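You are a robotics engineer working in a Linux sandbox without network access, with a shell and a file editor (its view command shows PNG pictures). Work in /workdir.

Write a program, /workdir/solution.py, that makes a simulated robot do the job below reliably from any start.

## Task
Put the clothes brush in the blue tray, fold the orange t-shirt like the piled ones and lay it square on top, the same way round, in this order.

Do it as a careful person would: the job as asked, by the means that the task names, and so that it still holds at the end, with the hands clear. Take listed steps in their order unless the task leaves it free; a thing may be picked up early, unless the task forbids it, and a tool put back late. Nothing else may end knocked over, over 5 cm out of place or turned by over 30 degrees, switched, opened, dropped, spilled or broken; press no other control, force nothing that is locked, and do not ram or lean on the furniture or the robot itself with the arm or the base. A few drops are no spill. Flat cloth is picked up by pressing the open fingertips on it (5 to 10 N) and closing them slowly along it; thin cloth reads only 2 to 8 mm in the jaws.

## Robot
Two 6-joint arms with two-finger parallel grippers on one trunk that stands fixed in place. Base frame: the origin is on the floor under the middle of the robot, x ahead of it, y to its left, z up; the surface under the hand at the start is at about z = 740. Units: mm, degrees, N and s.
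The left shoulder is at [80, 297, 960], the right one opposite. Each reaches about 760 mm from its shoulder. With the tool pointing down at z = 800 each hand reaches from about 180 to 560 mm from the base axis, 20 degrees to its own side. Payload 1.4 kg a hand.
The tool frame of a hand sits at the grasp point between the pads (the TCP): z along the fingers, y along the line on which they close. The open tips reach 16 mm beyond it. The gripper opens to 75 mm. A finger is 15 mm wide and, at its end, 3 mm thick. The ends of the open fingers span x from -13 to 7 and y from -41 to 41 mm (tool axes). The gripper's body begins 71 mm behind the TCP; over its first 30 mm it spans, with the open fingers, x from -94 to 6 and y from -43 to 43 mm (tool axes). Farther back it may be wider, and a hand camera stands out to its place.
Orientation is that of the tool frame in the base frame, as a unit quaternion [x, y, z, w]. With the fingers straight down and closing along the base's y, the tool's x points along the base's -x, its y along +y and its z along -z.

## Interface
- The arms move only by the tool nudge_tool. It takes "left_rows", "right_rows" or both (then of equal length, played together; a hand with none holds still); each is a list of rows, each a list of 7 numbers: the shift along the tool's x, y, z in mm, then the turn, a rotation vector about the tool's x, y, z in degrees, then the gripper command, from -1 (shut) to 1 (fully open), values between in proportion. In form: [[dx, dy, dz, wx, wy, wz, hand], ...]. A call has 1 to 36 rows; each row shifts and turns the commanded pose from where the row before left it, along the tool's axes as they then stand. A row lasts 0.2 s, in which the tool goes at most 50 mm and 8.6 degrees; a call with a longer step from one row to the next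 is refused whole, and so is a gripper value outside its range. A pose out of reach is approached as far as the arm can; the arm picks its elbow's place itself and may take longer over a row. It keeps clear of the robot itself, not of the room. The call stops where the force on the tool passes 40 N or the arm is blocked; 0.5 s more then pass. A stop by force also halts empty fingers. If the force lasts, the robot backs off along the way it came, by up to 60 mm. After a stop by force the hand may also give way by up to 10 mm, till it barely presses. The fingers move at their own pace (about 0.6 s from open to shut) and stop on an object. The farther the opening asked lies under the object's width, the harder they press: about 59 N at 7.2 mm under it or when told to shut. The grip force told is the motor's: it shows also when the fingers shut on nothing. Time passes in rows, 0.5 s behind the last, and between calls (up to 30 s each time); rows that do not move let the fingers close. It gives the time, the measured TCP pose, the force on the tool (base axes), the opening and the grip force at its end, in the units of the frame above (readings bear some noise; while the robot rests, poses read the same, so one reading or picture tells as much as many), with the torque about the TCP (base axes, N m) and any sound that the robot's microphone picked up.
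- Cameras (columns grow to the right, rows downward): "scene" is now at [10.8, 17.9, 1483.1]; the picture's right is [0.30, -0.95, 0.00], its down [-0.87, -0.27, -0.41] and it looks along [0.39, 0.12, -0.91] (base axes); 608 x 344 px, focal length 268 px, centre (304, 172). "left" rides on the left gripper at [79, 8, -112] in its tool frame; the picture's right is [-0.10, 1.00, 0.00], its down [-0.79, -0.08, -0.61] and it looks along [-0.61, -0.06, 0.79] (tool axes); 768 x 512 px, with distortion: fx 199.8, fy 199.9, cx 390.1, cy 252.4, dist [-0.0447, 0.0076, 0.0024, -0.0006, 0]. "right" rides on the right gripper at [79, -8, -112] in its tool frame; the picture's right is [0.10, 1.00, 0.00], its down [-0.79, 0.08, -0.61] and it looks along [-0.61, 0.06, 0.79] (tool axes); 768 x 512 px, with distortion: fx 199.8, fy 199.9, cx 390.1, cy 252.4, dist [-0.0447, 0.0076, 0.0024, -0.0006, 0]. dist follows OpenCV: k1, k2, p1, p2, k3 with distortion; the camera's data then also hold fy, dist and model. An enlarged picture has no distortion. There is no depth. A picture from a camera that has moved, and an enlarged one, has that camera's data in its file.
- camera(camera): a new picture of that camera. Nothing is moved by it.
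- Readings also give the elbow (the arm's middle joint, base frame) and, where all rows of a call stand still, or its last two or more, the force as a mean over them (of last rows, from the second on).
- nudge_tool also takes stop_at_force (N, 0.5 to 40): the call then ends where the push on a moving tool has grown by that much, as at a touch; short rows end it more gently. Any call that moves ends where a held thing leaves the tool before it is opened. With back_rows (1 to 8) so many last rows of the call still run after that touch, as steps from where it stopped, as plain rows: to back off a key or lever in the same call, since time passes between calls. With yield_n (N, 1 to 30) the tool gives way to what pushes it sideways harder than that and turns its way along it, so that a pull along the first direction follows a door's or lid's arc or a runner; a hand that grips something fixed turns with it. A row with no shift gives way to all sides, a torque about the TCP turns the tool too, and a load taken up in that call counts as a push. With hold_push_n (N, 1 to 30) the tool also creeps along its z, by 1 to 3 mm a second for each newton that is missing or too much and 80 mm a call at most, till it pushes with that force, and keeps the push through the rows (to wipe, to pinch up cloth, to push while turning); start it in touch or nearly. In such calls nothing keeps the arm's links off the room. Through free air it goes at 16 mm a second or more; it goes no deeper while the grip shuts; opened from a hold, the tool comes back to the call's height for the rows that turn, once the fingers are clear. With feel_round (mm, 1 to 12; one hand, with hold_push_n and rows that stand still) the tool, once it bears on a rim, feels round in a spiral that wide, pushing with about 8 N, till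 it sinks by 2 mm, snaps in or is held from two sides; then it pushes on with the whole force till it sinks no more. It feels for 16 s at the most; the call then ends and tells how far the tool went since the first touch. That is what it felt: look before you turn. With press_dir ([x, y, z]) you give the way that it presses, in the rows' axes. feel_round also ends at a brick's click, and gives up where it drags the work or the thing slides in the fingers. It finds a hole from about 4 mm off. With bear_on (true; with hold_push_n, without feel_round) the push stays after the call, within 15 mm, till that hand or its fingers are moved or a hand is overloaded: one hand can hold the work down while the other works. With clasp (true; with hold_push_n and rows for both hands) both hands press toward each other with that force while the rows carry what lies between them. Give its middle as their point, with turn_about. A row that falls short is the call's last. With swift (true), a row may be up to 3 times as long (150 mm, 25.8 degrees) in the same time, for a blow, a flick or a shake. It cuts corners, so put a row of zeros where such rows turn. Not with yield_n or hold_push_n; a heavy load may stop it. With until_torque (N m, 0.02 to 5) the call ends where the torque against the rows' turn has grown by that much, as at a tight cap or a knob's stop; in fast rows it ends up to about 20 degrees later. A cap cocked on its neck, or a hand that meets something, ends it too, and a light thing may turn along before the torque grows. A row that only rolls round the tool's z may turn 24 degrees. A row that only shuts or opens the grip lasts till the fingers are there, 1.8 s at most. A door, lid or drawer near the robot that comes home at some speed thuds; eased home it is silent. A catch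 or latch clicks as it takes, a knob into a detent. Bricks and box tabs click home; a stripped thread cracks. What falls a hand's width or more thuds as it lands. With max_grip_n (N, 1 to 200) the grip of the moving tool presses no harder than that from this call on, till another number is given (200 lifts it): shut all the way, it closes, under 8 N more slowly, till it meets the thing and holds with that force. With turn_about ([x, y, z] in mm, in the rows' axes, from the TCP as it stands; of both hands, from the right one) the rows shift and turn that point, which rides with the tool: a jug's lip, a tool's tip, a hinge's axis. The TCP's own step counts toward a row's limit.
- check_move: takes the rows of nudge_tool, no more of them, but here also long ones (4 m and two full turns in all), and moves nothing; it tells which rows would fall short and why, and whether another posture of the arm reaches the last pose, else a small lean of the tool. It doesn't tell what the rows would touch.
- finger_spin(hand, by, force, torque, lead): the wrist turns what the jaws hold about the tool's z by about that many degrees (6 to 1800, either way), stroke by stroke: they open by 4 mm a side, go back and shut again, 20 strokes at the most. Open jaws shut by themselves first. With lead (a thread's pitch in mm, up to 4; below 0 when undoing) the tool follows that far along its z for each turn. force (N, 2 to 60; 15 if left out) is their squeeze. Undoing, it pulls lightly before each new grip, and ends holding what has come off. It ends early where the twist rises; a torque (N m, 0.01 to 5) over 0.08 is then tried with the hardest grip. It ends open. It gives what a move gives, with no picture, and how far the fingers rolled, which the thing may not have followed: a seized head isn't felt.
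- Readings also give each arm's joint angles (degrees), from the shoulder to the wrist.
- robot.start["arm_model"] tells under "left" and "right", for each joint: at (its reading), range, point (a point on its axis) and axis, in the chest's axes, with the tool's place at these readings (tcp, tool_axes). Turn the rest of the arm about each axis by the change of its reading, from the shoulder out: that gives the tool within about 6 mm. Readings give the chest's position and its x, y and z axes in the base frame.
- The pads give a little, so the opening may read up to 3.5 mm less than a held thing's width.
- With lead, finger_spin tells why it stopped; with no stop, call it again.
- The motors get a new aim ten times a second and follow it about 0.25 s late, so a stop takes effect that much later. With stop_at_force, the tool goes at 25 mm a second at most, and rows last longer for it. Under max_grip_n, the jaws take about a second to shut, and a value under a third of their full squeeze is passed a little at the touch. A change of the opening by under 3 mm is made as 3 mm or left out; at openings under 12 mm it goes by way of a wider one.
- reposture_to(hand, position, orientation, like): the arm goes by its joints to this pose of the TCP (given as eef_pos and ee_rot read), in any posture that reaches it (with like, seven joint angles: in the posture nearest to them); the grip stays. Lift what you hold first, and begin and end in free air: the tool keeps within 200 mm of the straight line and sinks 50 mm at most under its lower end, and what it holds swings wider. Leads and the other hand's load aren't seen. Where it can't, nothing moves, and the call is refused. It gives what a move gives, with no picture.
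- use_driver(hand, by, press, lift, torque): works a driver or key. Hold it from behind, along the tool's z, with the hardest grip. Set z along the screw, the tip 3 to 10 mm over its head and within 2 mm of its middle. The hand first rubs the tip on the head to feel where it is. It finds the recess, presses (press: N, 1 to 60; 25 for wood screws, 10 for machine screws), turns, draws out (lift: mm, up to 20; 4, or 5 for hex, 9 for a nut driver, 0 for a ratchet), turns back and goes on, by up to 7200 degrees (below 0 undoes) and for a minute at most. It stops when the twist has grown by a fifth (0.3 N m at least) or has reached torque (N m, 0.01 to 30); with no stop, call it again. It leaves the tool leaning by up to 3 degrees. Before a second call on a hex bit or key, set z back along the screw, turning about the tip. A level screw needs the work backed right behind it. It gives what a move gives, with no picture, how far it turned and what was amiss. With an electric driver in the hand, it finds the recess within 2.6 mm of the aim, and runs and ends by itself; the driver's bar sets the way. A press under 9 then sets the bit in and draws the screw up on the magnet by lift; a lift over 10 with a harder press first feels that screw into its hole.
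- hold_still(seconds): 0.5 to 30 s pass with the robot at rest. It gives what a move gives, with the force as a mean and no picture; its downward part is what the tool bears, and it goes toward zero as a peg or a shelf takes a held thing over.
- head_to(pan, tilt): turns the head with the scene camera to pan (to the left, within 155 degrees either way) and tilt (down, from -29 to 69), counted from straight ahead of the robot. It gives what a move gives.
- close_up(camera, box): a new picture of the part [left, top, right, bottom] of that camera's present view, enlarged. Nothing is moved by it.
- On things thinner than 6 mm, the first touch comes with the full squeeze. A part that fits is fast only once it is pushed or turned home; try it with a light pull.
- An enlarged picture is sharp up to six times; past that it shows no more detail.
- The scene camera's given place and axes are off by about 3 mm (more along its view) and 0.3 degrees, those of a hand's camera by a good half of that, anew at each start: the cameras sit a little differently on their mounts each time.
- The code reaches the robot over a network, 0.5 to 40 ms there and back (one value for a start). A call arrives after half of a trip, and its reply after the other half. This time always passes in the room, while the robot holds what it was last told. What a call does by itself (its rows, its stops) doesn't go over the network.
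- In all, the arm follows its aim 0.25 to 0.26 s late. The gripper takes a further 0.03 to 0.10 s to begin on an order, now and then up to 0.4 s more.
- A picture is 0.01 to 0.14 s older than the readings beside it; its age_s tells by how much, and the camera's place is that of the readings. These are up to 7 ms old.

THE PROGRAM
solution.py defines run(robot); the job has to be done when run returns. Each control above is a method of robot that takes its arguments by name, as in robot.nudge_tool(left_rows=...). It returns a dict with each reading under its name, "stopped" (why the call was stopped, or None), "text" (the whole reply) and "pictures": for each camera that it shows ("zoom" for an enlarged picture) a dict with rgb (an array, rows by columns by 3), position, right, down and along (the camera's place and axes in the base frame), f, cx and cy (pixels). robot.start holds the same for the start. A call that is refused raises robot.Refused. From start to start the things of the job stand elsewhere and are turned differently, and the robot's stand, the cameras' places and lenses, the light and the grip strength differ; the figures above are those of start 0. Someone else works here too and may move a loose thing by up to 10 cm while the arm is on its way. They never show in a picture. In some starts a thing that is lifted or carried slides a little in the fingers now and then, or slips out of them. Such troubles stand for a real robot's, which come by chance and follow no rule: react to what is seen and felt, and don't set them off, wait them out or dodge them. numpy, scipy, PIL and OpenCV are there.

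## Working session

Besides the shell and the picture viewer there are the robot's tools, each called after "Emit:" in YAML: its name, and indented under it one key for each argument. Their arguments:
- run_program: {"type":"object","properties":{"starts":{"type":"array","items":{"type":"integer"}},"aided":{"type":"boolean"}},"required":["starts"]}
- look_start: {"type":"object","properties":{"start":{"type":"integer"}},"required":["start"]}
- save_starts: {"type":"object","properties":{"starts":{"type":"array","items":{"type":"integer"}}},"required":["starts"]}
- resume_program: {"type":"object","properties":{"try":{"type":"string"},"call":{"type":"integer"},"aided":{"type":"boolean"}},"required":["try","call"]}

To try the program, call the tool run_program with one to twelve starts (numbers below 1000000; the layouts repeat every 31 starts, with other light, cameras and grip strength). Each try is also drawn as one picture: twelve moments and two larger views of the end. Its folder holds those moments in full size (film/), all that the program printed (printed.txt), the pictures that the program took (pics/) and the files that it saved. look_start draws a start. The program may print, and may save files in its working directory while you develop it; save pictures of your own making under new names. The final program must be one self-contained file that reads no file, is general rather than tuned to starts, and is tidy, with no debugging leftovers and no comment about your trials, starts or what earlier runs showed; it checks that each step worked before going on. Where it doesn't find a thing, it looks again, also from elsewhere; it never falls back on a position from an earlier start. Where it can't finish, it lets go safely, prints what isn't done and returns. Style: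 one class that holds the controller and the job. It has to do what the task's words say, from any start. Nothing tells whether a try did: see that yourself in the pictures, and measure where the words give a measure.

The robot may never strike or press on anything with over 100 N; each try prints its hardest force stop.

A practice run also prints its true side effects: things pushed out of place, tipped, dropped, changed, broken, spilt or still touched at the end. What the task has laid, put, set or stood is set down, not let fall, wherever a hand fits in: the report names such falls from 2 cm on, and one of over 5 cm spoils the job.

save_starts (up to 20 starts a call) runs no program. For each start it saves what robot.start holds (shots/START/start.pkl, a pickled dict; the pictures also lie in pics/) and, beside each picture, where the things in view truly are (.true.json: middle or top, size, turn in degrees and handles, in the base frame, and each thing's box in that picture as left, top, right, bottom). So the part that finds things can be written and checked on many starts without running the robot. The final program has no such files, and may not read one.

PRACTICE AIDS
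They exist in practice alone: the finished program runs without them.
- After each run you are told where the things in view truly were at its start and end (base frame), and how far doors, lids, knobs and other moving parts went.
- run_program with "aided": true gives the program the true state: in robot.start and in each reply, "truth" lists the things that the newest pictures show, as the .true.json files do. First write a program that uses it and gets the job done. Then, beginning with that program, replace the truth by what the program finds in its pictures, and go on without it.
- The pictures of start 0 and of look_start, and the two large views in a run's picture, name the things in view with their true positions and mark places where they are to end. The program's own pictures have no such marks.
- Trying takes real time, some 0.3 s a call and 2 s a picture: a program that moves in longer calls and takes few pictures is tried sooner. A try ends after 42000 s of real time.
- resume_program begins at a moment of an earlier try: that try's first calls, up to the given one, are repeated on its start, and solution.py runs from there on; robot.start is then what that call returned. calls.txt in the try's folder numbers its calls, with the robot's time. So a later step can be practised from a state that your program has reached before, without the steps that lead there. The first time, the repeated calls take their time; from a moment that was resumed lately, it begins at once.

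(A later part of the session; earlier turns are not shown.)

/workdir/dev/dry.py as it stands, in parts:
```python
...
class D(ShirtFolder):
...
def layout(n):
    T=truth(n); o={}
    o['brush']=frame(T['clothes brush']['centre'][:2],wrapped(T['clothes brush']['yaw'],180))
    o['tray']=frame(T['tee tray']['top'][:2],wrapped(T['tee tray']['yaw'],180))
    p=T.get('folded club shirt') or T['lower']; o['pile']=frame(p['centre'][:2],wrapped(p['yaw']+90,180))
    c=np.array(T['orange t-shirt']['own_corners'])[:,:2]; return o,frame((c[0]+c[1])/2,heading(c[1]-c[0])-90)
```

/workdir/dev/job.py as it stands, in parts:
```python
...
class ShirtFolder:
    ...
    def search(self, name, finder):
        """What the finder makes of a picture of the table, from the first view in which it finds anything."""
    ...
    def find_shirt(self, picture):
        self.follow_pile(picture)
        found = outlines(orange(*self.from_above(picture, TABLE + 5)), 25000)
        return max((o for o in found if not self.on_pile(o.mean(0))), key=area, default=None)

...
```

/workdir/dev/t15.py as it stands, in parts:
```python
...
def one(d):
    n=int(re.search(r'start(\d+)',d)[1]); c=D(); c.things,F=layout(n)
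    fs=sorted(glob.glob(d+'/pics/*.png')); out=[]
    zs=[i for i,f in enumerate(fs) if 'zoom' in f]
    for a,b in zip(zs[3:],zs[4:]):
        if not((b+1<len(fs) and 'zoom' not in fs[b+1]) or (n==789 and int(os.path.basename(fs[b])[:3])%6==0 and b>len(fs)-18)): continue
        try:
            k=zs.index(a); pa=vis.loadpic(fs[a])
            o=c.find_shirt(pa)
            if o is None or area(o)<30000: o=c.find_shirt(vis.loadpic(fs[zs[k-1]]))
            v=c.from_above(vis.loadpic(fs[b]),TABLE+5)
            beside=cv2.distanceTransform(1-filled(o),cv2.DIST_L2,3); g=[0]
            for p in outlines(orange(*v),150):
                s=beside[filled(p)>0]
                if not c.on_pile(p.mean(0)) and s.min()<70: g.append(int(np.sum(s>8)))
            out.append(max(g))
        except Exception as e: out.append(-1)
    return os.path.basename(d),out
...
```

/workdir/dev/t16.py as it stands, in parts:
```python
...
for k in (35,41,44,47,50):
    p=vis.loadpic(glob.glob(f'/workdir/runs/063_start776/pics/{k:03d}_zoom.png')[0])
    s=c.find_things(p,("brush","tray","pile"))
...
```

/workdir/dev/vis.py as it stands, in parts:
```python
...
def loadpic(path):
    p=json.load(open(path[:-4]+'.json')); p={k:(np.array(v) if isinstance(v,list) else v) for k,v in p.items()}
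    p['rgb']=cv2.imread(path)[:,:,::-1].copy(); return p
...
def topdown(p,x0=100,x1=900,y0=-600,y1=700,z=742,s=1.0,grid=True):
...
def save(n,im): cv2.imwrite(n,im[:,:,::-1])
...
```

Emit:
run_program:
  starts: [776,789,799,800,801,802,803,804,805,809,820,822]

```text
start 776: the program ran to its end; ended at 252 s after 112 calls; force stops 0; side effects: none; picture: runs/065_start776/film.png
truly, at the start (base frame, mm): clothes brush middle [270.0, -142.0, 757.0], turned -10.0 degrees; tee tray top [542.0, -237.0, 744.0], turned -95.0 degrees; orange t-shirt middle [454.0, 190.0, 742.0], its own corners (two of the hem, then the upper outer ends) [[204.0, -5.0, 742.0], [185.0, 359.0, 743.0], [567.0, 471.0, 743.0], [595.0, -77.0, 743.0]], the middle of its top edge [678.0, 202.0, 742.0], 100% lying open; folded club shirt middle [310.0, -307.0, 771.0], turned -86.0 degrees; folded club shirt middle [311.0, -313.0, 750.0], turned -89.0 degrees; paper tape roll middle [224.0, 510.0, 752.0], turned -90.0 degrees; blue tray middle [542.0, -237.0, 751.0], turned -95.0 degrees
truly, at the end (base frame, mm): clothes brush middle [541.0, -235.0, 761.0], turned 84.0 degrees; tee tray top [542.0, -237.0, 744.0], turned -95.0 degrees; orange t-shirt middle [307.0, -312.0, 794.0], its own corners (two of the hem, then the upper outer ends) [[417.0, -287.0, 793.0], [413.0, -363.0, 793.0], [339.0, -276.0, 803.0], [361.0, -352.0, 801.0]], the middle of its top edge [430.0, -308.0, 782.0], 28% lying open; paper tape roll middle [224.0, 510.0, 752.0], turned -90.0 degrees; remote middle [249.0, -670.0, 749.0], turned -10.0 degrees; preamp middle [389.0, -680.0, 751.0], turned -98.0 degrees; folded club shirt middle [310.0, -307.0, 771.0], turned -86.0 degrees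; mailer left inner wall middle [306.0, -791.0, 741.0], turned to 0.0 degrees (shut 90.0, open 0.0); folded club shirt middle [311.0, -313.0, 750.0], turned -89.0 degrees; mailer left wall top middle [306.0, -825.0, 741.0], turned to 0.0 degrees (shut 90.0, open 0.0); mailer left outer wall middle [306.0, -860.0, 741.0], turned to -0.0 degrees (shut 90.0, open 0.0); badge carton middle [614.0, -470.0, 770.0], turned -90.0 degrees; mailer left front ear middle [217.0, -869.0, 741.0], turned to -0.0 degrees (shut 90.0, open 0.0); mailer left back ear middle [395.0, -869.0, 741.0], turned to 0.0 degrees (shut 90.0, open 0.0); mailer left lid wing middle [486.0, -880.0, 741.0], turned to 0.0 degrees (shut 90.0, open 0.0)
truly, parts that move: mailer left inner wall turns from 90 (shut) to 0 (open) degrees: 0 at the start, 0 to 0 on the way, 0 at the end; mailer left lid wing turns from 90 (shut) to 0 (open) degrees: 0 at the start, 0 to 0 on the way, 0 at the end; mailer left outer wall turns from 90 (shut) to 0 (open) degrees: -0 at the start, -0 to -0 on the way, -0 at the end; mailer left front ear turns from 90 (shut) to 0 (open) degrees: -0 at the start, -0 to -0 on the way, -0 at the end; mailer left back ear turns from 90 (shut) to 0 (open) degrees: 0 at the start, 0 to 0 on the way, 0 at the end; mailer left wall top turns from 90 (shut) to 0 (open) degrees: 0 at the start, 0 to 0 on the way, 0 at the end

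start 789: the program ran to its end; ended at 255 s after 112 calls; force stops 0; side effects: none; picture: runs/065_start789/film.png
truly, at the start (base frame, mm): clothes brush middle [355.0, 24.0, 757.0], turned 30.0 degrees; tee tray top [627.0, -171.0, 744.0], turned -95.0 degrees; orange t-shirt middle [539.0, 275.0, 742.0], its own corners (two of the hem, then the upper outer ends) [[290.0, 78.0, 742.0], [269.0, 443.0, 743.0], [650.0, 557.0, 743.0], [681.0, 9.0, 743.0]], the middle of its top edge [763.0, 288.0, 742.0], 100% lying open; folded club shirt middle [415.0, -218.0, 771.0], turned -90.0 degrees; folded club shirt middle [413.0, -227.0, 750.0], turned -92.0 degrees; paper tape roll middle [324.0, 610.0, 752.0], turned -90.0 degrees; blue tray middle [627.0, -171.0, 751.0], turned -95.0 degrees
truly, at the end (base frame, mm): clothes brush middle [631.0, -166.0, 761.0], turned -100.0 degrees; tee tray top [627.0, -171.0, 744.0], turned -95.0 degrees; orange t-shirt middle [420.0, -214.0, 796.0], its own corners (two of the hem, then the upper outer ends) [[529.0, -194.0, 787.0], [526.0, -254.0, 788.0], [470.0, -174.0, 801.0], [486.0, -249.0, 811.0]], the middle of its top edge [536.0, -215.0, 780.0], 26% lying open; paper tape roll middle [324.0, 610.0, 752.0], turned -90.0 degrees; remote middle [349.0, -570.0, 749.0], turned -10.0 degrees; preamp middle [489.0, -580.0, 751.0], turned -98.0 degrees; mailer left inner wall middle [406.0, -691.0, 741.0], turned to 0.0 degrees (shut 90.0, open 0.0); mailer left wall top middle [406.0, -725.0, 741.0], turned to 0.0 degrees (shut 90.0, open 0.0); mailer left front ear middle [317.0, -769.0, 741.0], turned to -0.0 degrees (shut 90.0, open 0.0); mailer left outer wall middle [406.0, -760.0,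 741.0], turned to -0.0 degrees (shut 90.0, open 0.0); mailer left back ear middle [495.0, -769.0, 741.0], turned to 0.0 degrees (shut 90.0, open 0.0); folded club shirt middle [415.0, -218.0, 771.0], turned -90.0 degrees; folded club shirt middle [413.0, -227.0, 750.0], turned -92.0 degrees; mailer front wall middle [316.0, -890.0, 741.0], turned to 0.0 degrees (shut 90.0, open 0.0); mailer middle [406.0, -890.0, 741.0], turned -90.0 degrees; mailer left lid wing middle [586.0, -780.0, 741.0], turned to 0.0 degrees (shut 90.0, open 0.0)
truly, parts that move: mailer left inner wall turns from 90 (shut) to 0 (open) degrees: 0 at the start, 0 to 0 on the way, 0 at the end; mailer left wall top turns from 90 (shut) to 0 (open) degrees: 0 at the start, 0 to 0 on the way, 0 at the end; mailer left front ear turns from 90 (shut) to 0 (open) degrees: -0 at the start, -0 to -0 on the way, -0 at the end; mailer left outer wall turns from 90 (shut) to 0 (open) degrees: -0 at the start, -0 to -0 on the way, -0 at the end; mailer left back ear turns from 90 (shut) to 0 (open) degrees: 0 at the start, 0 to 0 on the way, 0 at the end; mailer left lid wing turns from 90 (shut) to 0 (open) degrees: 0 at the start, 0 to 0 on the way, 0 at the end; mailer back wall turns from 90 (shut) to 0 (open) degrees: -0 at the start, -0 to -0 on the way, -0 at the end; mailer front wall turns from 90 (shut) to 0 (open) degrees: 0 at the start, 0 to 0 on the way, 0 at the end

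start 799: the program ran to its end; ended at 238 s after 112 calls; force stops 0; side effects: none; picture: runs/065_start799/film.png
truly, at the start (base frame, mm): clothes brush middle [405.0, 44.0, 757.0], turned 11.0 degrees; tee tray top [627.0, -124.0, 744.0], turned -91.0 degrees; orange t-shirt middle [504.0, 290.0, 742.0], its own corners (two of the hem, then the upper outer ends) [[254.0, 95.0, 742.0], [235.0, 459.0, 743.0], [617.0, 571.0, 743.0], [645.0, 23.0, 743.0]], the middle of its top edge [728.0, 302.0, 742.0], 100% lying open; remote middle [299.0, -570.0, 749.0], turned -10.0 degrees; preamp middle [439.0, -580.0, 751.0], turned -98.0 degrees; folded club shirt middle [366.0, -231.0, 771.0], turned -87.0 degrees; folded club shirt middle [366.0, -238.0, 750.0], turned -90.0 degrees; mailer left inner wall middle [356.0, -691.0, 741.0], turned to 0.0 degrees (shut 90.0, open 0.0); mailer left wall top middle [356.0, -725.0, 741.0], turned to 0.0 degrees (shut 90.0, open 0.0); badge carton middle [664.0, -370.0, 770.0], turned -90.0 degrees; mailer left outer wall middle [356.0, -760.0, 741.0], turned to -0.0 degrees (shut 90.0, open 0.0); mailer left back ear middle [445.0, -769.0, 741.0], turned to 0.0 degrees (shut 90.0, open 0.0); mailer left front ear middle [267.0, -769.0, 741.0], turned to -0.0 degrees (shut 90.0, open 0.0); mailer left lid wing middle [536.0, -780.0, 741.0], turned to 0.0 degrees (shut 90.0, open 0.0); paper tape roll middle [274.0, 610.0, 752.0], turned -90.0 degrees
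truly, at the end (base frame, mm): clothes brush middle [625.0, -119.0, 761.0], turned -92.0 degrees; tee tray top [626.0, -124.0, 744.0], turned -91.0 degrees; orange t-shirt middle [346.0, -229.0, 793.0], its own corners (two of the hem, then the upper outer ends) [[455.0, -201.0, 787.0], [474.0, -270.0, 788.0], [362.0, -171.0, 797.0], [403.0, -273.0, 793.0]], the middle of its top edge [469.0, -211.0, 783.0], 27% lying open; remote middle [299.0, -570.0, 749.0], turned -10.0 degrees; paper tape roll middle [274.0, 610.0, 752.0], turned -90.0 degrees; preamp middle [439.0, -580.0, 751.0], turned -98.0 degrees; mailer left inner wall middle [356.0, -691.0, 741.0], turned to 0.0 degrees (shut 90.0, open 0.0); mailer left wall top middle [356.0, -725.0, 741.0], turned to 0.0 degrees (shut 90.0, open 0.0); mailer left outer wall middle [356.0, -760.0, 741.0], turned to -0.0 degrees (shut 90.0, open 0.0); mailer left front ear middle [267.0, -769.0, 741.0], turned to -0.0 degrees (shut 90.0, open 0.0); mailer left back ear middle [445.0, -769.0, 741.0], turned to 0.0 degrees (shut 90.0, open 0.0); folded club shirt middle [366.0, -231.0, 771.0], turned -87.0 degrees; folded club shirt middle [366.0, -238.0, 750.0], turned -90.0 degrees; mailer left lid wing middle [536.0, -780.0, 741.0], turned to 0.0 degrees (shut 90.0, open 0.0); mailer front wall middle [266.0, -890.0, 741.0], turned to 0.0 degrees (shut 90.0, open 0.0); mailer middle [356.0, -890.0, 741.0], turned -90.0 degrees
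truly, parts that move: mailer left inner wall turns from 90 (shut) to 0 (open) degrees: 0 at the start, 0 to 0 on the way, 0 at the end; mailer left wall top turns from 90 (shut) to 0 (open) degrees: 0 at the start, 0 to 0 on the way, 0 at the end; mailer left outer wall turns from 90 (shut) to 0 (open) degrees: -0 at the start, -0 to -0 on the way, -0 at the end; mailer left back ear turns from 90 (shut) to 0 (open) degrees: 0 at the start, 0 to 0 on the way, 0 at the end; mailer left front ear turns from 90 (shut) to 0 (open) degrees: -0 at the start, -0 to -0 on the way, -0 at the end; mailer left lid wing turns from 90 (shut) to 0 (open) degrees: 0 at the start, 0 to 0 on the way, 0 at the end; mailer front wall turns from 90 (shut) to 0 (open) degrees: 0 at the start, 0 to 0 on the way, 0 at the end; mailer back wall turns from 90 (shut) to 0 (open) degrees: -0 at the start, -0 to -0 on the way, -0 at the end

start 800: the program ran to its end; ended at 276 s after 124 calls; force stops 0; side effects: none; picture: runs/065_start800/film.png
truly, at the start (base frame, mm): clothes brush middle [297.0, -68.0, 757.0], turned 3.0 degrees; tee tray top [550.0, -153.0, 744.0], turned -104.0 degrees; orange t-shirt middle [454.0, 240.0, 742.0], its own corners (two of the hem, then the upper outer ends) [[204.0, 45.0, 742.0], [185.0, 409.0, 743.0], [567.0, 521.0, 743.0], [595.0, -27.0, 743.0]], the middle of its top edge [678.0, 252.0, 742.0], 100% lying open; folded club shirt middle [320.0, -272.0, 771.0], turned -84.0 degrees; folded club shirt middle [322.0, -277.0, 750.0], turned -87.0 degrees; blue tray middle [550.0, -153.0, 751.0], turned -104.0 degrees; paper tape roll middle [224.0, 560.0, 752.0], turned -90.0 degrees
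truly, at the end (base frame, mm): clothes brush middle [550.0, -149.0, 761.0], turned 79.0 degrees; tee tray top [550.0, -153.0, 744.0], turned -104.0 degrees; orange t-shirt middle [304.0, -275.0, 793.0], its own corners (two of the hem, then the upper outer ends) [[420.0, -222.0, 789.0], [426.0, -312.0, 790.0], [317.0, -216.0, 797.0], [362.0, -303.0, 791.0]], the middle of its top edge [426.0, -264.0, 787.0], 27% lying open; paper tape roll middle [224.0, 560.0, 752.0], turned -90.0 degrees; remote middle [249.0, -620.0, 749.0], turned -10.0 degrees; preamp middle [389.0, -630.0, 751.0], turned -98.0 degrees; mailer left inner wall middle [306.0, -741.0, 741.0], turned to 0.0 degrees (shut 90.0, open 0.0); mailer left wall top middle [306.0, -775.0, 741.0], turned to 0.0 degrees (shut 90.0, open 0.0); folded club shirt middle [319.0, -272.0, 771.0], turned -84.0 degrees; mailer left outer wall middle [306.0, -810.0, 741.0], turned to -0.0 degrees (shut 90.0, open 0.0); folded club shirt middle [322.0, -277.0, 750.0], turned -87.0 degrees; mailer left front ear middle [217.0, -819.0, 741.0], turned to -0.0 degrees (shut 90.0, open 0.0); mailer left back ear middle [395.0, -819.0, 741.0], turned to 0.0 degrees (shut 90.0, open 0.0); badge carton middle [614.0, -420.0, 770.0], turned -90.0 degrees; mailer left lid wing middle [486.0, -830.0, 741.0], turned to 0.0 degrees (shut 90.0, open 0.0); mailer middle [306.0, -940.0, 741.0], turned -90.0 degrees
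truly, parts that move: mailer left inner wall turns from 90 (shut) to 0 (open) degrees: 0 at the start, 0 to 0 on the way, 0 at the end; mailer left wall top turns from 90 (shut) to 0 (open) degrees: 0 at the start, 0 to 0 on the way, 0 at the end; mailer left outer wall turns from 90 (shut) to 0 (open) degrees: -0 at the start, -0 to -0 on the way, -0 at the end; mailer left back ear turns from 90 (shut) to 0 (open) degrees: 0 at the start, 0 to 0 on the way, 0 at the end; mailer left lid wing turns from 90 (shut) to 0 (open) degrees: 0 at the start, 0 to 0 on the way, 0 at the end; mailer left front ear turns from 90 (shut) to 0 (open) degrees: -0 at the start, -0 to -0 on the way, -0 at the end; mailer front wall turns from 90 (shut) to 0 (open) degrees: 0 at the start, 0 to 0 on the way, 0 at the end

start 801: the program ran to its end; ended at 263 s after 118 calls; force stops 0; side effects: none; picture: runs/065_start801/film.png
truly, at the start (base frame, mm): clothes brush middle [337.0, -71.0, 757.0], turned 160.0 degrees; tee tray top [642.0, -153.0, 744.0], turned -107.0 degrees; orange t-shirt middle [454.0, 240.0, 742.0], its own corners (two of the hem, then the upper outer ends) [[204.0, 45.0, 742.0], [185.0, 409.0, 743.0], [567.0, 521.0, 743.0], [595.0, -27.0, 743.0]], the middle of its top edge [678.0, 252.0, 742.0], 100% lying open; folded club shirt middle [310.0, -267.0, 771.0], turned -91.0 degrees; folded club shirt middle [308.0, -276.0, 750.0], turned -94.0 degrees; paper tape roll middle [224.0, 560.0, 752.0], turned -90.0 degrees; blue tray middle [642.0, -153.0, 751.0], turned -107.0 degrees
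truly, at the end (base frame, mm): clothes brush middle [641.0, -153.0, 761.0], turned 78.0 degrees; tee tray top [642.0, -153.0, 744.0], turned -107.0 degrees; orange t-shirt middle [291.0, -275.0, 794.0], its own corners (two of the hem, then the upper outer ends) [[433.0, -191.0, 793.0], [397.0, -334.0, 791.0], [322.0, -248.0, 793.0], [350.0, -284.0, 787.0]], the middle of its top edge [412.0, -294.0, 784.0], 29% lying open; paper tape roll middle [224.0, 560.0, 752.0], turned -90.0 degrees; remote middle [249.0, -620.0, 749.0], turned -10.0 degrees; preamp middle [389.0, -630.0, 751.0], turned -98.0 degrees; mailer left inner wall middle [306.0, -741.0, 741.0], turned to 0.0 degrees (shut 90.0, open 0.0); mailer left wall top middle [306.0, -775.0, 741.0], turned to 0.0 degrees (shut 90.0, open 0.0); folded club shirt middle [310.0, -267.0, 771.0], turned -91.0 degrees; folded club shirt middle [308.0, -276.0, 750.0], turned -94.0 degrees; mailer left outer wall middle [306.0, -810.0, 741.0], turned to -0.0 degrees (shut 90.0, open 0.0); mailer left back ear middle [395.0, -819.0, 741.0], turned to 0.0 degrees (shut 90.0, open 0.0); mailer left front ear middle [217.0, -819.0, 741.0], turned to -0.0 degrees (shut 90.0, open 0.0); badge carton middle [614.0, -420.0, 770.0], turned -90.0 degrees; mailer left lid wing middle [486.0, -830.0, 741.0], turned to 0.0 degrees (shut 90.0, open 0.0)
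truly, parts that move: mailer left inner wall turns from 90 (shut) to 0 (open) degrees: 0 at the start, 0 to 0 on the way, 0 at the end; mailer left wall top turns from 90 (shut) to 0 (open) degrees: 0 at the start, 0 to 0 on the way, 0 at the end; mailer left outer wall turns from 90 (shut) to 0 (open) degrees: -0 at the start, -0 to -0 on the way, -0 at the end; mailer left back ear turns from 90 (shut) to 0 (open) degrees: 0 at the start, 0 to 0 on the way, 0 at the end; mailer left lid wing turns from 90 (shut) to 0 (open) degrees: 0 at the start, 0 to 0 on the way, 0 at the end; mailer left front ear turns from 90 (shut) to 0 (open) degrees: -0 at the start, -0 to -0 on the way, -0 at the end

start 802: the program ran to its end; ended at 254 s after 112 calls; force stops 0; side effects: none; picture: runs/065_start802/film.png
truly, at the start (base frame, mm): clothes brush middle [264.0, -2.0, 757.0], turned -3.0 degrees; tee tray top [558.0, -204.0, 744.0], turned -64.0 degrees; orange t-shirt middle [454.0, 240.0, 742.0], its own corners (two of the hem, then the upper outer ends) [[204.0, 45.0, 742.0], [185.0, 409.0, 743.0], [567.0, 521.0, 743.0], [595.0, -27.0, 743.0]], the middle of its top edge [678.0, 252.0, 742.0], 100% lying open; folded club shirt middle [310.0, -253.0, 771.0], turned -90.0 degrees; folded club shirt middle [307.0, -262.0, 750.0], turned -93.0 degrees; blue tray middle [558.0, -204.0, 751.0], turned -64.0 degrees; paper tape roll middle [224.0, 560.0, 752.0], turned -90.0 degrees
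truly, at the end (base frame, mm): clothes brush middle [554.0, -203.0, 761.0], turned -66.0 degrees; tee tray top [558.0, -204.0, 744.0], turned -64.0 degrees; orange t-shirt middle [285.0, -249.0, 796.0], its own corners (two of the hem, then the upper outer ends) [[356.0, -186.0, 783.0], [361.0, -277.0, 787.0], [357.0, -217.0, 801.0], [336.0, -283.0, 792.0]], the middle of its top edge [431.0, -267.0, 782.0], 29% lying open; paper tape roll middle [224.0, 560.0, 752.0], turned -90.0 degrees; remote middle [249.0, -620.0, 749.0], turned -10.0 degrees; preamp middle [389.0, -630.0, 751.0], turned -98.0 degrees; mailer left inner wall middle [306.0, -741.0, 741.0], turned to 0.0 degrees (shut 90.0, open 0.0); mailer left wall top middle [306.0, -775.0, 741.0], turned to 0.0 degrees (shut 90.0, open 0.0); folded club shirt middle [309.0, -253.0, 771.0], turned -90.0 degrees; folded club shirt middle [307.0, -262.0, 750.0], turned -93.0 degrees; mailer left outer wall middle [306.0, -810.0, 741.0], turned to -0.0 degrees (shut 90.0, open 0.0); mailer left back ear middle [395.0, -819.0, 741.0], turned to 0.0 degrees (shut 90.0, open 0.0); mailer left front ear middle [217.0, -819.0, 741.0], turned to -0.0 degrees (shut 90.0, open 0.0); badge carton middle [614.0, -420.0, 770.0], turned -90.0 degrees; mailer left lid wing middle [486.0, -830.0, 741.0], turned to 0.0 degrees (shut 90.0, open 0.0)
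truly, parts that move: mailer left inner wall turns from 90 (shut) to 0 (open) degrees: 0 at the start, 0 to 0 on the way, 0 at the end; mailer left wall top turns from 90 (shut) to 0 (open) degrees: 0 at the start, 0 to 0 on the way, 0 at the end; mailer left outer wall turns from 90 (shut) to 0 (open) degrees: -0 at the start, -0 to -0 on the way, -0 at the end; mailer left back ear turns from 90 (shut) to 0 (open) degrees: 0 at the start, 0 to 0 on the way, 0 at the end; mailer left front ear turns from 90 (shut) to 0 (open) degrees: -0 at the start, -0 to -0 on the way, -0 at the end; mailer left lid wing turns from 90 (shut) to 0 (open) degrees: 0 at the start, 0 to 0 on the way, 0 at the end

start 803: the program ran to its end; ended at 270 s after 116 calls; force stops 0; side effects: none; picture: runs/065_start803/film.png
truly, at the start (base frame, mm): clothes brush middle [448.0, 19.0, 757.0], turned -27.0 degrees; tee tray top [647.0, -142.0, 744.0], turned -62.0 degrees; orange t-shirt middle [504.0, 290.0, 742.0], its own corners (two of the hem, then the upper outer ends) [[254.0, 95.0, 742.0], [235.0, 459.0, 743.0], [617.0, 571.0, 743.0], [645.0, 23.0, 743.0]], the middle of its top edge [728.0, 302.0, 742.0], 100% lying open; folded club shirt middle [368.0, -219.0, 771.0], turned -83.0 degrees; folded club shirt middle [371.0, -223.0, 750.0], turned -86.0 degrees; blue tray middle [647.0, -142.0, 751.0], turned -62.0 degrees
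truly, at the end (base frame, mm): clothes brush middle [644.0, -138.0, 761.0], turned 121.0 degrees; tee tray top [647.0, -143.0, 744.0], turned -62.0 degrees; orange t-shirt middle [370.0, -226.0, 795.0], its own corners (two of the hem, then the upper outer ends) [[474.0, -178.0, 787.0], [481.0, -256.0, 789.0], [421.0, -182.0, 800.0], [432.0, -255.0, 804.0]], the middle of its top edge [490.0, -222.0, 779.0], 27% lying open; remote middle [299.0, -570.0, 749.0], turned -10.0 degrees; paper tape roll middle [274.0, 610.0, 752.0], turned -90.0 degrees; preamp middle [439.0, -580.0, 751.0], turned -98.0 degrees; mailer left inner wall middle [356.0, -691.0, 741.0], turned to 0.0 degrees (shut 90.0, open 0.0); mailer left wall top middle [356.0, -725.0, 741.0], turned to 0.0 degrees (shut 90.0, open 0.0); mailer left outer wall middle [356.0, -760.0, 741.0], turned to -0.0 degrees (shut 90.0, open 0.0); mailer left front ear middle [267.0, -769.0, 741.0], turned to -0.0 degrees (shut 90.0, open 0.0); mailer left back ear middle [445.0, -769.0, 741.0], turned to 0.0 degrees (shut 90.0, open 0.0); mailer left lid wing middle [536.0, -780.0, 741.0], turned to 0.0 degrees (shut 90.0, open 0.0); folded club shirt middle [368.0, -219.0, 771.0], turned -83.0 degrees; folded club shirt middle [371.0, -223.0, 750.0], turned -86.0 degrees; mailer front wall middle [266.0, -890.0, 741.0], turned to 0.0 degrees (shut 90.0, open 0.0); mailer middle [356.0, -890.0, 741.0], turned -90.0 degrees
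truly, parts that move: mailer left inner wall turns from 90 (shut) to 0 (open) degrees: 0 at the start, 0 to 0 on the way, 0 at the end; mailer left wall top turns from 90 (shut) to 0 (open) degrees: 0 at the start, 0 to 0 on the way, 0 at the end; mailer left outer wall turns from 90 (shut) to 0 (open) degrees: -0 at the start, -0 to -0 on the way, -0 at the end; mailer left front ear turns from 90 (shut) to 0 (open) degrees: -0 at the start, -0 to -0 on the way, -0 at the end; mailer left back ear turns from 90 (shut) to 0 (open) degrees: 0 at the start, 0 to 0 on the way, 0 at the end; mailer left lid wing turns from 90 (shut) to 0 (open) degrees: 0 at the start, 0 to 0 on the way, 0 at the end; mailer front wall turns from 90 (shut) to 0 (open) degrees: 0 at the start, 0 to 0 on the way, 0 at the end; mailer back wall turns from 90 (shut) to 0 (open) degrees: -0 at the start, -0 to -0 on the way, -0 at the end

start 804: the program ran to its end; ended at 252 s after 112 calls; force stops 0; side effects: none; picture: runs/065_start804/film.png
truly, at the start (base frame, mm): clothes brush middle [300.0, -107.0, 757.0], turned -39.0 degrees; tee tray top [624.0, -210.0, 744.0], turned -104.0 degrees; orange t-shirt middle [454.0, 190.0, 742.0], its own corners (two of the hem, then the upper outer ends) [[204.0, -5.0, 742.0], [185.0, 359.0, 743.0], [567.0, 471.0, 743.0], [595.0, -77.0, 743.0]], the middle of its top edge [678.0, 202.0, 742.0], 100% lying open; folded club shirt middle [314.0, -306.0, 771.0], turned -91.0 degrees; folded club shirt middle [312.0, -316.0, 750.0], turned -93.0 degrees; blue tray middle [624.0, -210.0, 751.0], turned -104.0 degrees; paper tape roll middle [224.0, 510.0, 752.0], turned -90.0 degrees
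truly, at the end (base frame, mm): clothes brush middle [631.0, -205.0, 761.0], turned -105.0 degrees; tee tray top [624.0, -210.0, 744.0], turned -104.0 degrees; orange t-shirt middle [316.0, -310.0, 795.0], its own corners (two of the hem, then the upper outer ends) [[438.0, -205.0, 771.0], [412.0, -378.0, 803.0], [346.0, -288.0, 793.0], [425.0, -309.0, 786.0]], the middle of its top edge [424.0, -342.0, 789.0], 28% lying open; paper tape roll middle [224.0, 510.0, 752.0], turned -90.0 degrees; remote middle [249.0, -670.0, 749.0], turned -10.0 degrees; preamp middle [389.0, -680.0, 751.0], turned -98.0 degrees; folded club shirt middle [314.0, -306.0, 771.0], turned -91.0 degrees; folded club shirt middle [312.0, -316.0, 750.0], turned -93.0 degrees; mailer left inner wall middle [306.0, -791.0, 741.0], turned to 0.0 degrees (shut 90.0, open 0.0); mailer left wall top middle [306.0, -825.0, 741.0], turned to 0.0 degrees (shut 90.0, open 0.0); badge carton middle [614.0, -470.0, 770.0], turned -90.0 degrees; mailer left outer wall middle [306.0, -860.0, 741.0], turned to -0.0 degrees (shut 90.0, open 0.0); mailer left front ear middle [217.0, -869.0, 741.0], turned to -0.0 degrees (shut 90.0, open 0.0); mailer left back ear middle [395.0, -869.0, 741.0], turned to 0.0 degrees (shut 90.0, open 0.0)
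truly, parts that move: mailer left inner wall turns from 90 (shut) to 0 (open) degrees: 0 at the start, 0 to 0 on the way, 0 at the end; mailer left wall top turns from 90 (shut) to 0 (open) degrees: 0 at the start, 0 to 0 on the way, 0 at the end; mailer left outer wall turns from 90 (shut) to 0 (open) degrees: -0 at the start, -0 to -0 on the way, -0 at the end; mailer left front ear turns from 90 (shut) to 0 (open) degrees: -0 at the start, -0 to -0 on the way, -0 at the end; mailer left back ear turns from 90 (shut) to 0 (open) degrees: 0 at the start, 0 to 0 on the way, 0 at the end; mailer left lid wing turns from 90 (shut) to 0 (open) degrees: 0 at the start, 0 to 0 on the way, 0 at the end; room door lever turns from 0 (shut) to 40 (open) degrees: -0 at the start, -0 to -0 on the way, -0 at the end

start 805: the program ran to its end; ended at 281 s after 123 calls; force stops 0; side effects: none; picture: runs/065_start805/film.png
truly, at the start (base frame, mm): clothes brush middle [388.0, -111.0, 757.0], turned -23.0 degrees; tee tray top [562.0, -202.0, 744.0], turned -82.0 degrees; orange t-shirt middle [469.0, 222.0, 742.0], its own corners (two of the hem, then the upper outer ends) [[217.0, 30.0, 742.0], [202.0, 394.0, 743.0], [585.0, 502.0, 743.0], [607.0, -47.0, 743.0]], the middle of its top edge [693.0, 231.0, 742.0], 100% lying open; folded club shirt middle [320.0, -296.0, 771.0], turned -94.0 degrees; folded club shirt middle [317.0, -308.0, 750.0], turned -97.0 degrees; blue tray middle [562.0, -202.0, 751.0], turned -82.0 degrees; paper tape roll middle [224.0, 560.0, 752.0], turned -90.0 degrees
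truly, at the end (base frame, mm): clothes brush middle [568.0, -209.0, 761.0], turned 98.0 degrees; tee tray top [562.0, -202.0, 744.0], turned -82.0 degrees; orange t-shirt middle [302.0, -295.0, 793.0], its own corners (two of the hem, then the upper outer ends) [[415.0, -268.0, 789.0], [407.0, -334.0, 790.0], [350.0, -278.0, 794.0], [355.0, -325.0, 791.0]], the middle of its top edge [431.0, -315.0, 783.0], 28% lying open; paper tape roll middle [224.0, 560.0, 752.0], turned -90.0 degrees; remote middle [249.0, -620.0, 749.0], turned -10.0 degrees; preamp middle [389.0, -630.0, 751.0], turned -98.0 degrees; mailer left inner wall middle [306.0, -741.0, 741.0], turned to 0.0 degrees (shut 90.0, open 0.0); mailer left wall top middle [306.0, -775.0, 741.0], turned to 0.0 degrees (shut 90.0, open 0.0); folded club shirt middle [320.0, -296.0, 771.0], turned -94.0 degrees; folded club shirt middle [317.0, -308.0, 750.0], turned -97.0 degrees; mailer left outer wall middle [306.0, -810.0, 741.0], turned to -0.0 degrees (shut 90.0, open 0.0); mailer left back ear middle [395.0, -819.0, 741.0], turned to 0.0 degrees (shut 90.0, open 0.0); mailer left front ear middle [217.0, -819.0, 741.0], turned to -0.0 degrees (shut 90.0, open 0.0); badge carton middle [614.0, -420.0, 770.0], turned -90.0 degrees; mailer left lid wing middle [486.0, -830.0, 741.0], turned to 0.0 degrees (shut 90.0, open 0.0); mailer middle [306.0, -940.0, 741.0], turned -90.0 degrees
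truly, parts that move: mailer left inner wall turns from 90 (shut) to 0 (open) degrees: 0 at the start, 0 to 0 on the way, 0 at the end; mailer left outer wall turns from 90 (shut) to 0 (open) degrees: -0 at the start, -0 to -0 on the way, -0 at the end; mailer left back ear turns from 90 (shut) to 0 (open) degrees: 0 at the start, 0 to 0 on the way, 0 at the end; mailer left lid wing turns from 90 (shut) to 0 (open) degrees: 0 at the start, 0 to 0 on the way, 0 at the end; mailer left wall top turns from 90 (shut) to 0 (open) degrees: 0 at the start, 0 to 0 on the way, 0 at the end; mailer left front ear turns from 90 (shut) to 0 (open) degrees: -0 at the start, -0 to -0 on the way, -0 at the end

start 809: the program ran to its end; ended at 263 s after 112 calls; force stops 0; side effects: none; picture: runs/065_start809/film.png
truly, at the start (base frame, mm): clothes brush middle [233.0, -166.0, 757.0], turned 8.0 degrees; tee tray top [600.0, -259.0, 744.0], turned -84.0 degrees; orange t-shirt middle [454.0, 140.0, 742.0], its own corners (two of the hem, then the upper outer ends) [[204.0, -55.0, 742.0], [185.0, 309.0, 743.0], [567.0, 421.0, 743.0], [595.0, -127.0, 743.0]], the middle of its top edge [678.0, 152.0, 742.0], 100% lying open; folded club shirt middle [322.0, -346.0, 771.0], turned -84.0 degrees; folded club shirt middle [325.0, -350.0, 750.0], turned -87.0 degrees; blue tray middle [600.0, -259.0, 751.0], turned -84.0 degrees; paper tape roll middle [224.0, 460.0, 752.0], turned -90.0 degrees
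truly, at the end (base frame, mm): clothes brush middle [599.0, -250.0, 761.0], turned -86.0 degrees; tee tray top [600.0, -259.0, 744.0], turned -84.0 degrees; orange t-shirt middle [306.0, -346.0, 794.0], its own corners (two of the hem, then the upper outer ends) [[423.0, -285.0, 786.0], [433.0, -373.0, 790.0], [348.0, -313.0, 795.0], [356.0, -374.0, 794.0]], the middle of its top edge [424.0, -327.0, 787.0], 27% lying open; paper tape roll middle [224.0, 460.0, 752.0], turned -90.0 degrees; folded club shirt middle [322.0, -346.0, 771.0], turned -84.0 degrees; folded club shirt middle [325.0, -350.0, 750.0], turned -87.0 degrees; remote middle [249.0, -720.0, 749.0], turned -10.0 degrees; preamp middle [389.0, -730.0, 751.0], turned -98.0 degrees; badge carton middle [614.0, -520.0, 770.0], turned -90.0 degrees; mailer left inner wall middle [306.0, -841.0, 741.0], turned to 0.0 degrees (shut 90.0, open 0.0); mailer left wall top middle [306.0, -875.0, 741.0], turned to 0.0 degrees (shut 90.0, open 0.0); mailer left outer wall middle [306.0, -910.0, 741.0], turned to -0.0 degrees (shut 90.0, open 0.0); mailer left back ear middle [395.0, -919.0, 741.0], turned to 0.0 degrees (shut 90.0, open 0.0); mailer left front ear middle [217.0, -919.0, 741.0], turned to -0.0 degrees (shut 90.0, open 0.0)
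truly, parts that move: mailer left inner wall turns from 90 (shut) to 0 (open) degrees: 0 at the start, 0 to 0 on the way, 0 at the end; mailer left back ear turns from 90 (shut) to 0 (open) degrees: 0 at the start, 0 to 0 on the way, 0 at the end; mailer left outer wall turns from 90 (shut) to 0 (open) degrees: -0 at the start, -0 to -0 on the way, -0 at the end; mailer left front ear turns from 90 (shut) to 0 (open) degrees: -0 at the start, -0 to -0 on the way, -0 at the end; room door lever turns from 0 (shut) to 40 (open) degrees: -0 at the start, -0 to -0 on the way, -0 at the end; mailer left wall top turns from 90 (shut) to 0 (open) degrees: 0 at the start, 0 to 0 on the way, 0 at the end

start 820: the program ran to its end; ended at 309 s after 125 calls; force stops 0; side effects: none; picture: runs/065_start820/film.png
truly, at the start (base frame, mm): clothes brush middle [355.0, 24.0, 757.0], turned 30.0 degrees; tee tray top [627.0, -171.0, 744.0], turned -95.0 degrees; orange t-shirt middle [539.0, 275.0, 742.0], its own corners (two of the hem, then the upper outer ends) [[290.0, 78.0, 742.0], [269.0, 443.0, 743.0], [650.0, 557.0, 743.0], [681.0, 9.0, 743.0]], the middle of its top edge [763.0, 288.0, 742.0], 100% lying open; folded club shirt middle [415.0, -218.0, 771.0], turned -90.0 degrees; folded club shirt middle [413.0, -227.0, 750.0], turned -92.0 degrees; blue tray middle [627.0, -171.0, 751.0], turned -95.0 degrees
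truly, at the end (base frame, mm): clothes brush middle [632.0, -162.0, 761.0], turned -98.0 degrees; tee tray top [627.0, -171.0, 744.0], turned -95.0 degrees; orange t-shirt middle [409.0, -216.0, 794.0], its own corners (two of the hem, then the upper outer ends) [[534.0, -134.0, 788.0], [526.0, -271.0, 785.0], [446.0, -165.0, 801.0], [488.0, -227.0, 792.0]], the middle of its top edge [527.0, -228.0, 785.0], 27% lying open; paper tape roll middle [324.0, 610.0, 752.0], turned -90.0 degrees; remote middle [349.0, -570.0, 749.0], turned -10.0 degrees; preamp middle [489.0, -580.0, 751.0], turned -98.0 degrees; mailer left inner wall middle [406.0, -691.0, 741.0], turned to 0.0 degrees (shut 90.0, open 0.0); mailer left wall top middle [406.0, -725.0, 741.0], turned to 0.0 degrees (shut 90.0, open 0.0); mailer left front ear middle [317.0, -769.0, 741.0], turned to -0.0 degrees (shut 90.0, open 0.0); mailer left outer wall middle [406.0, -760.0, 741.0], turned to -0.0 degrees (shut 90.0, open 0.0); mailer left back ear middle [495.0, -769.0, 741.0], turned to 0.0 degrees (shut 90.0, open 0.0); folded club shirt middle [415.0, -218.0, 771.0], turned -90.0 degrees; folded club shirt middle [413.0, -227.0, 750.0], turned -92.0 degrees; mailer front wall middle [316.0, -890.0, 741.0], turned to 0.0 degrees (shut 90.0, open 0.0); mailer middle [406.0, -890.0, 741.0], turned -90.0 degrees; mailer left lid wing middle [586.0, -780.0, 741.0], turned to 0.0 degrees (shut 90.0, open 0.0)
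truly, parts that move: mailer left inner wall turns from 90 (shut) to 0 (open) degrees: 0 at the start, 0 to 0 on the way, 0 at the end; mailer left wall top turns from 90 (shut) to 0 (open) degrees: 0 at the start, 0 to 0 on the way, 0 at the end; mailer left front ear turns from 90 (shut) to 0 (open) degrees: -0 at the start, -0 to -0 on the way, -0 at the end; mailer left outer wall turns from 90 (shut) to 0 (open) degrees: -0 at the start, -0 to -0 on the way, -0 at the end; mailer left back ear turns from 90 (shut) to 0 (open) degrees: 0 at the start, 0 to 0 on the way, 0 at the end; mailer left lid wing turns from 90 (shut) to 0 (open) degrees: 0 at the start, 0 to 0 on the way, 0 at the end; mailer front wall turns from 90 (shut) to 0 (open) degrees: 0 at the start, 0 to 0 on the way, 0 at the end; mailer back wall turns from 90 (shut) to 0 (open) degrees: -0 at the start, -0 to -0 on the way, -0 at the end

start 822: the program ran to its end; ended at 279 s after 118 calls; force stops 0; side effects: none; picture: runs/065_start822/film.png
truly, at the start (base frame, mm): clothes brush middle [456.0, -222.0, 757.0], turned -4.0 degrees; tee tray top [609.0, -375.0, 744.0], turned -94.0 degrees; orange t-shirt middle [494.0, 74.0, 742.0], its own corners (two of the hem, then the upper outer ends) [[246.0, -124.0, 742.0], [223.0, 240.0, 743.0], [604.0, 356.0, 743.0], [638.0, -192.0, 743.0]], the middle of its top edge [718.0, 88.0, 742.0], 100% lying open; folded club shirt middle [366.0, -425.0, 771.0], turned -89.0 degrees; folded club shirt middle [364.0, -433.0, 750.0], turned -91.0 degrees; blue tray middle [609.0, -375.0, 751.0], turned -94.0 degrees; paper tape roll middle [274.0, 410.0, 752.0], turned -90.0 degrees
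truly, at the end (base frame, mm): clothes brush middle [614.0, -381.0, 761.0], turned 87.0 degrees; tee tray top [608.0, -375.0, 744.0], turned -94.0 degrees; orange t-shirt middle [360.0, -424.0, 794.0], its own corners (two of the hem, then the upper outer ends) [[470.0, -370.0, 785.0], [476.0, -472.0, 786.0], [425.0, -394.0, 801.0], [428.0, -453.0, 796.0]], the middle of its top edge [476.0, -432.0, 783.0], 28% lying open; folded club shirt middle [366.0, -425.0, 771.0], turned -89.0 degrees; folded club shirt middle [364.0, -433.0, 750.0], turned -91.0 degrees; paper tape roll middle [274.0, 410.0, 752.0], turned -90.0 degrees; remote middle [299.0, -770.0, 749.0], turned -10.0 degrees; preamp middle [439.0, -780.0, 751.0], turned -98.0 degrees; mailer left inner wall middle [356.0, -891.0, 741.0], turned to 0.0 degrees (shut 90.0, open 0.0); badge carton middle [664.0, -570.0, 770.0], turned -90.0 degrees; blue tray middle [608.0, -375.0, 751.0], turned -94.0 degrees; mailer left wall top middle [356.0, -925.0, 741.0], turned to 0.0 degrees (shut 90.0, open 0.0)
truly, parts that move: mailer left inner wall turns from 90 (shut) to 0 (open) degrees: 0 at the start, 0 to 0 on the way, 0 at the end; room door lever turns from 0 (shut) to 40 (open) degrees: -0 at the start, -0 to -0 on the way, -0 at the end; mailer left wall top turns from 90 (shut) to 0 (open) degrees: 0 at the start, 0 to 0 on the way, 0 at the end
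```

```bash
cd /workdir/dev; python fin.py 065; python meas.py 065; cat ../runs/065*/printed.txt
```

```text
065_start776 L 1 right    0 left(shoulder)    2 width  218 far   -3 print [-11.  -2.] turn -2.0
065_start789 L14 right  -14 left(shoulder)   10 width  210 far   -4 print [-3. -1.] turn  6.9
065_start799 L24 right  -16 left(shoulder)   10 width  208 far  -12 print [-35.  12.] turn  5.2
065_start800 L25 right   -2 left(shoulder)   -2 width  212 far  -11 print [-35.  -0.] turn -1.1
065_start801 L26 right   18 left(shoulder)   -6 width  227 far   -6 print [-35. -17.] turn -7.5
065_start802 L27 right  -16 left(shoulder)   -0 width  199 far  -14 print [-10.  -3.] turn  1.1
065_start803 L28 right    8 left(shoulder)   -2 width  220 far  -16 print [-12. -14.] turn -0.7
065_start804 L29 right    2 left(shoulder)    8 width  226 far    6 print [-22. -18.] turn -4.2
065_start805 L30 right    4 left(shoulder)   -4 width  215 far  -11 print [-26.  -6.] turn -2.0
065_start809 L 3 right  -10 left(shoulder)    8 width  213 far  -12 print [-37.   3.] turn  5.8
065_start820 L14 right   -2 left(shoulder)   12 width  224 far   -4 print [-24.  -1.] turn -1.3
065_start822 L16 right   -0 left(shoulder)    2 width  217 far   -4 print [-24.  -8.] turn -4.5
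```

View /workdir/dev/t.png

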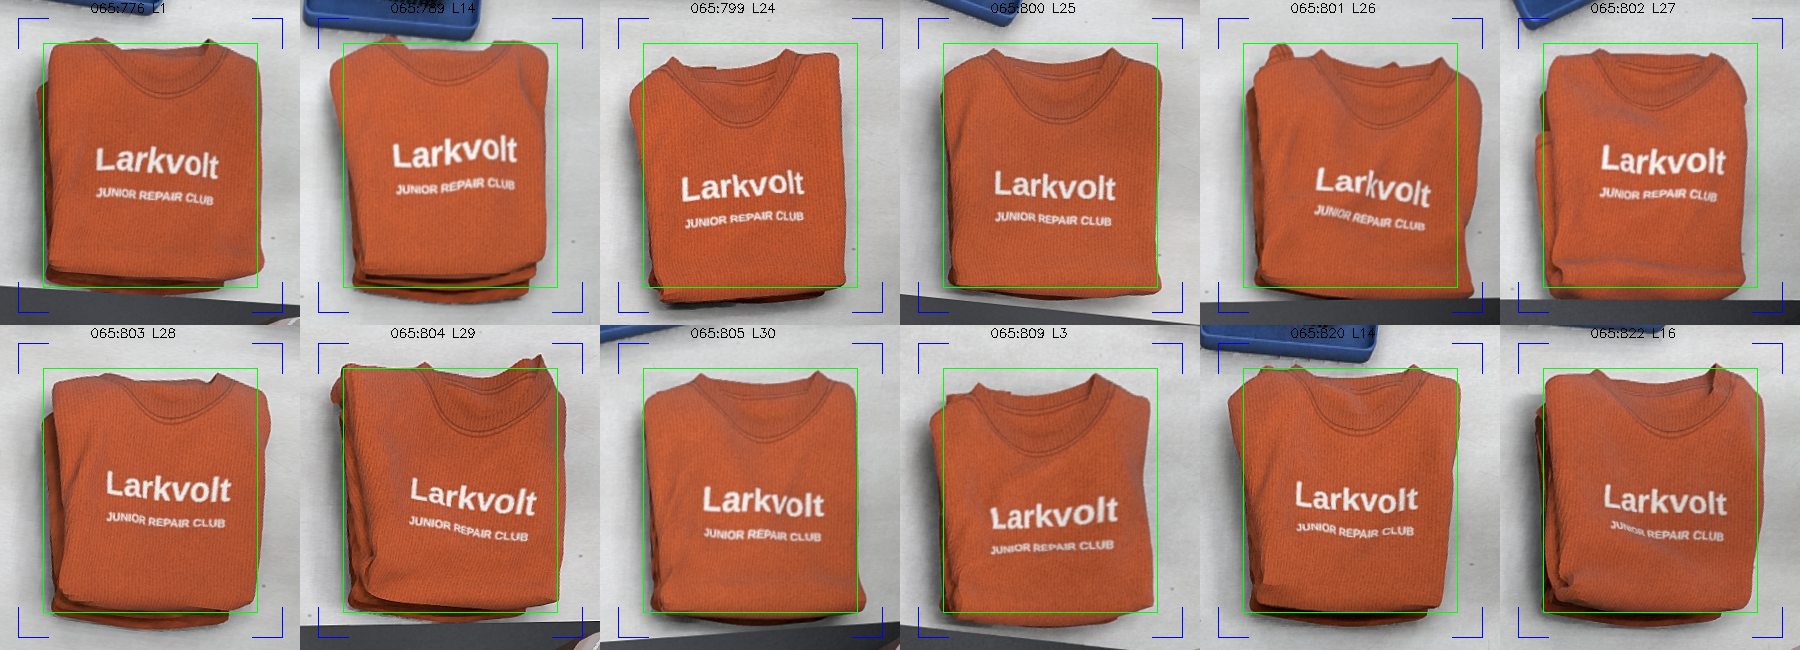

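```bash
cd /workdir/dev; cat > steps.py <<'E'
# steps.py DIR... : the shirt after each step (pictures with the hands parked), centred on it
from dry import *
import vis,glob,sys,re,os
rows=[]
for name in sys.argv[1:]:
    d='/workdir/runs/'+name; n=int(re.search(r'start(\d+)',d)[1]); c=D(); c.things,F=layout(n)
    fs=sorted(glob.glob(d+'/pics/*.png')); ims=[]; began=False
    first=[i for i,f in enumerate(fs) if f.endswith('left.png')][6]
    for i,f in enumerate(fs):
        if i<first or 'zoom' not in f or (i+1<len(fs) and 'zoom' not in fs[i+1]): continue
        p=vis.loadpic(f); o=c.find_shirt(p)
        if o is None or i>=len(fs)-1: continue
        m=(o.min(0)+o.max(0))/2
        im=vis.topdown(p,int(m[0])-270,int(m[0])+270,int(m[1])-(210 if np.ptp(o[:,1])>300 else 160),int(m[1])+(210 if np.ptp(o[:,1])>300 else 160),z=745,s=.55,grid=False)
        im=np.clip(im*(225/np.percentile(im,92)),0,255).astype(np.uint8)
        cv2.putText(im,f'{n}:{f[-12:-9]}',(3,12),0,.42,(0,0,255),1); ims.append(im)
    rows.append(np.hstack(ims))
W=max(r.shape[1] for r in rows); vis.save('t.png',np.vstack([np.pad(r,((0,0),(0,W-r.shape[1]),(0,0))) for r in rows]))
E
python steps.py 065_start801 065_start802 065_start804
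```

```text
(no output)
```

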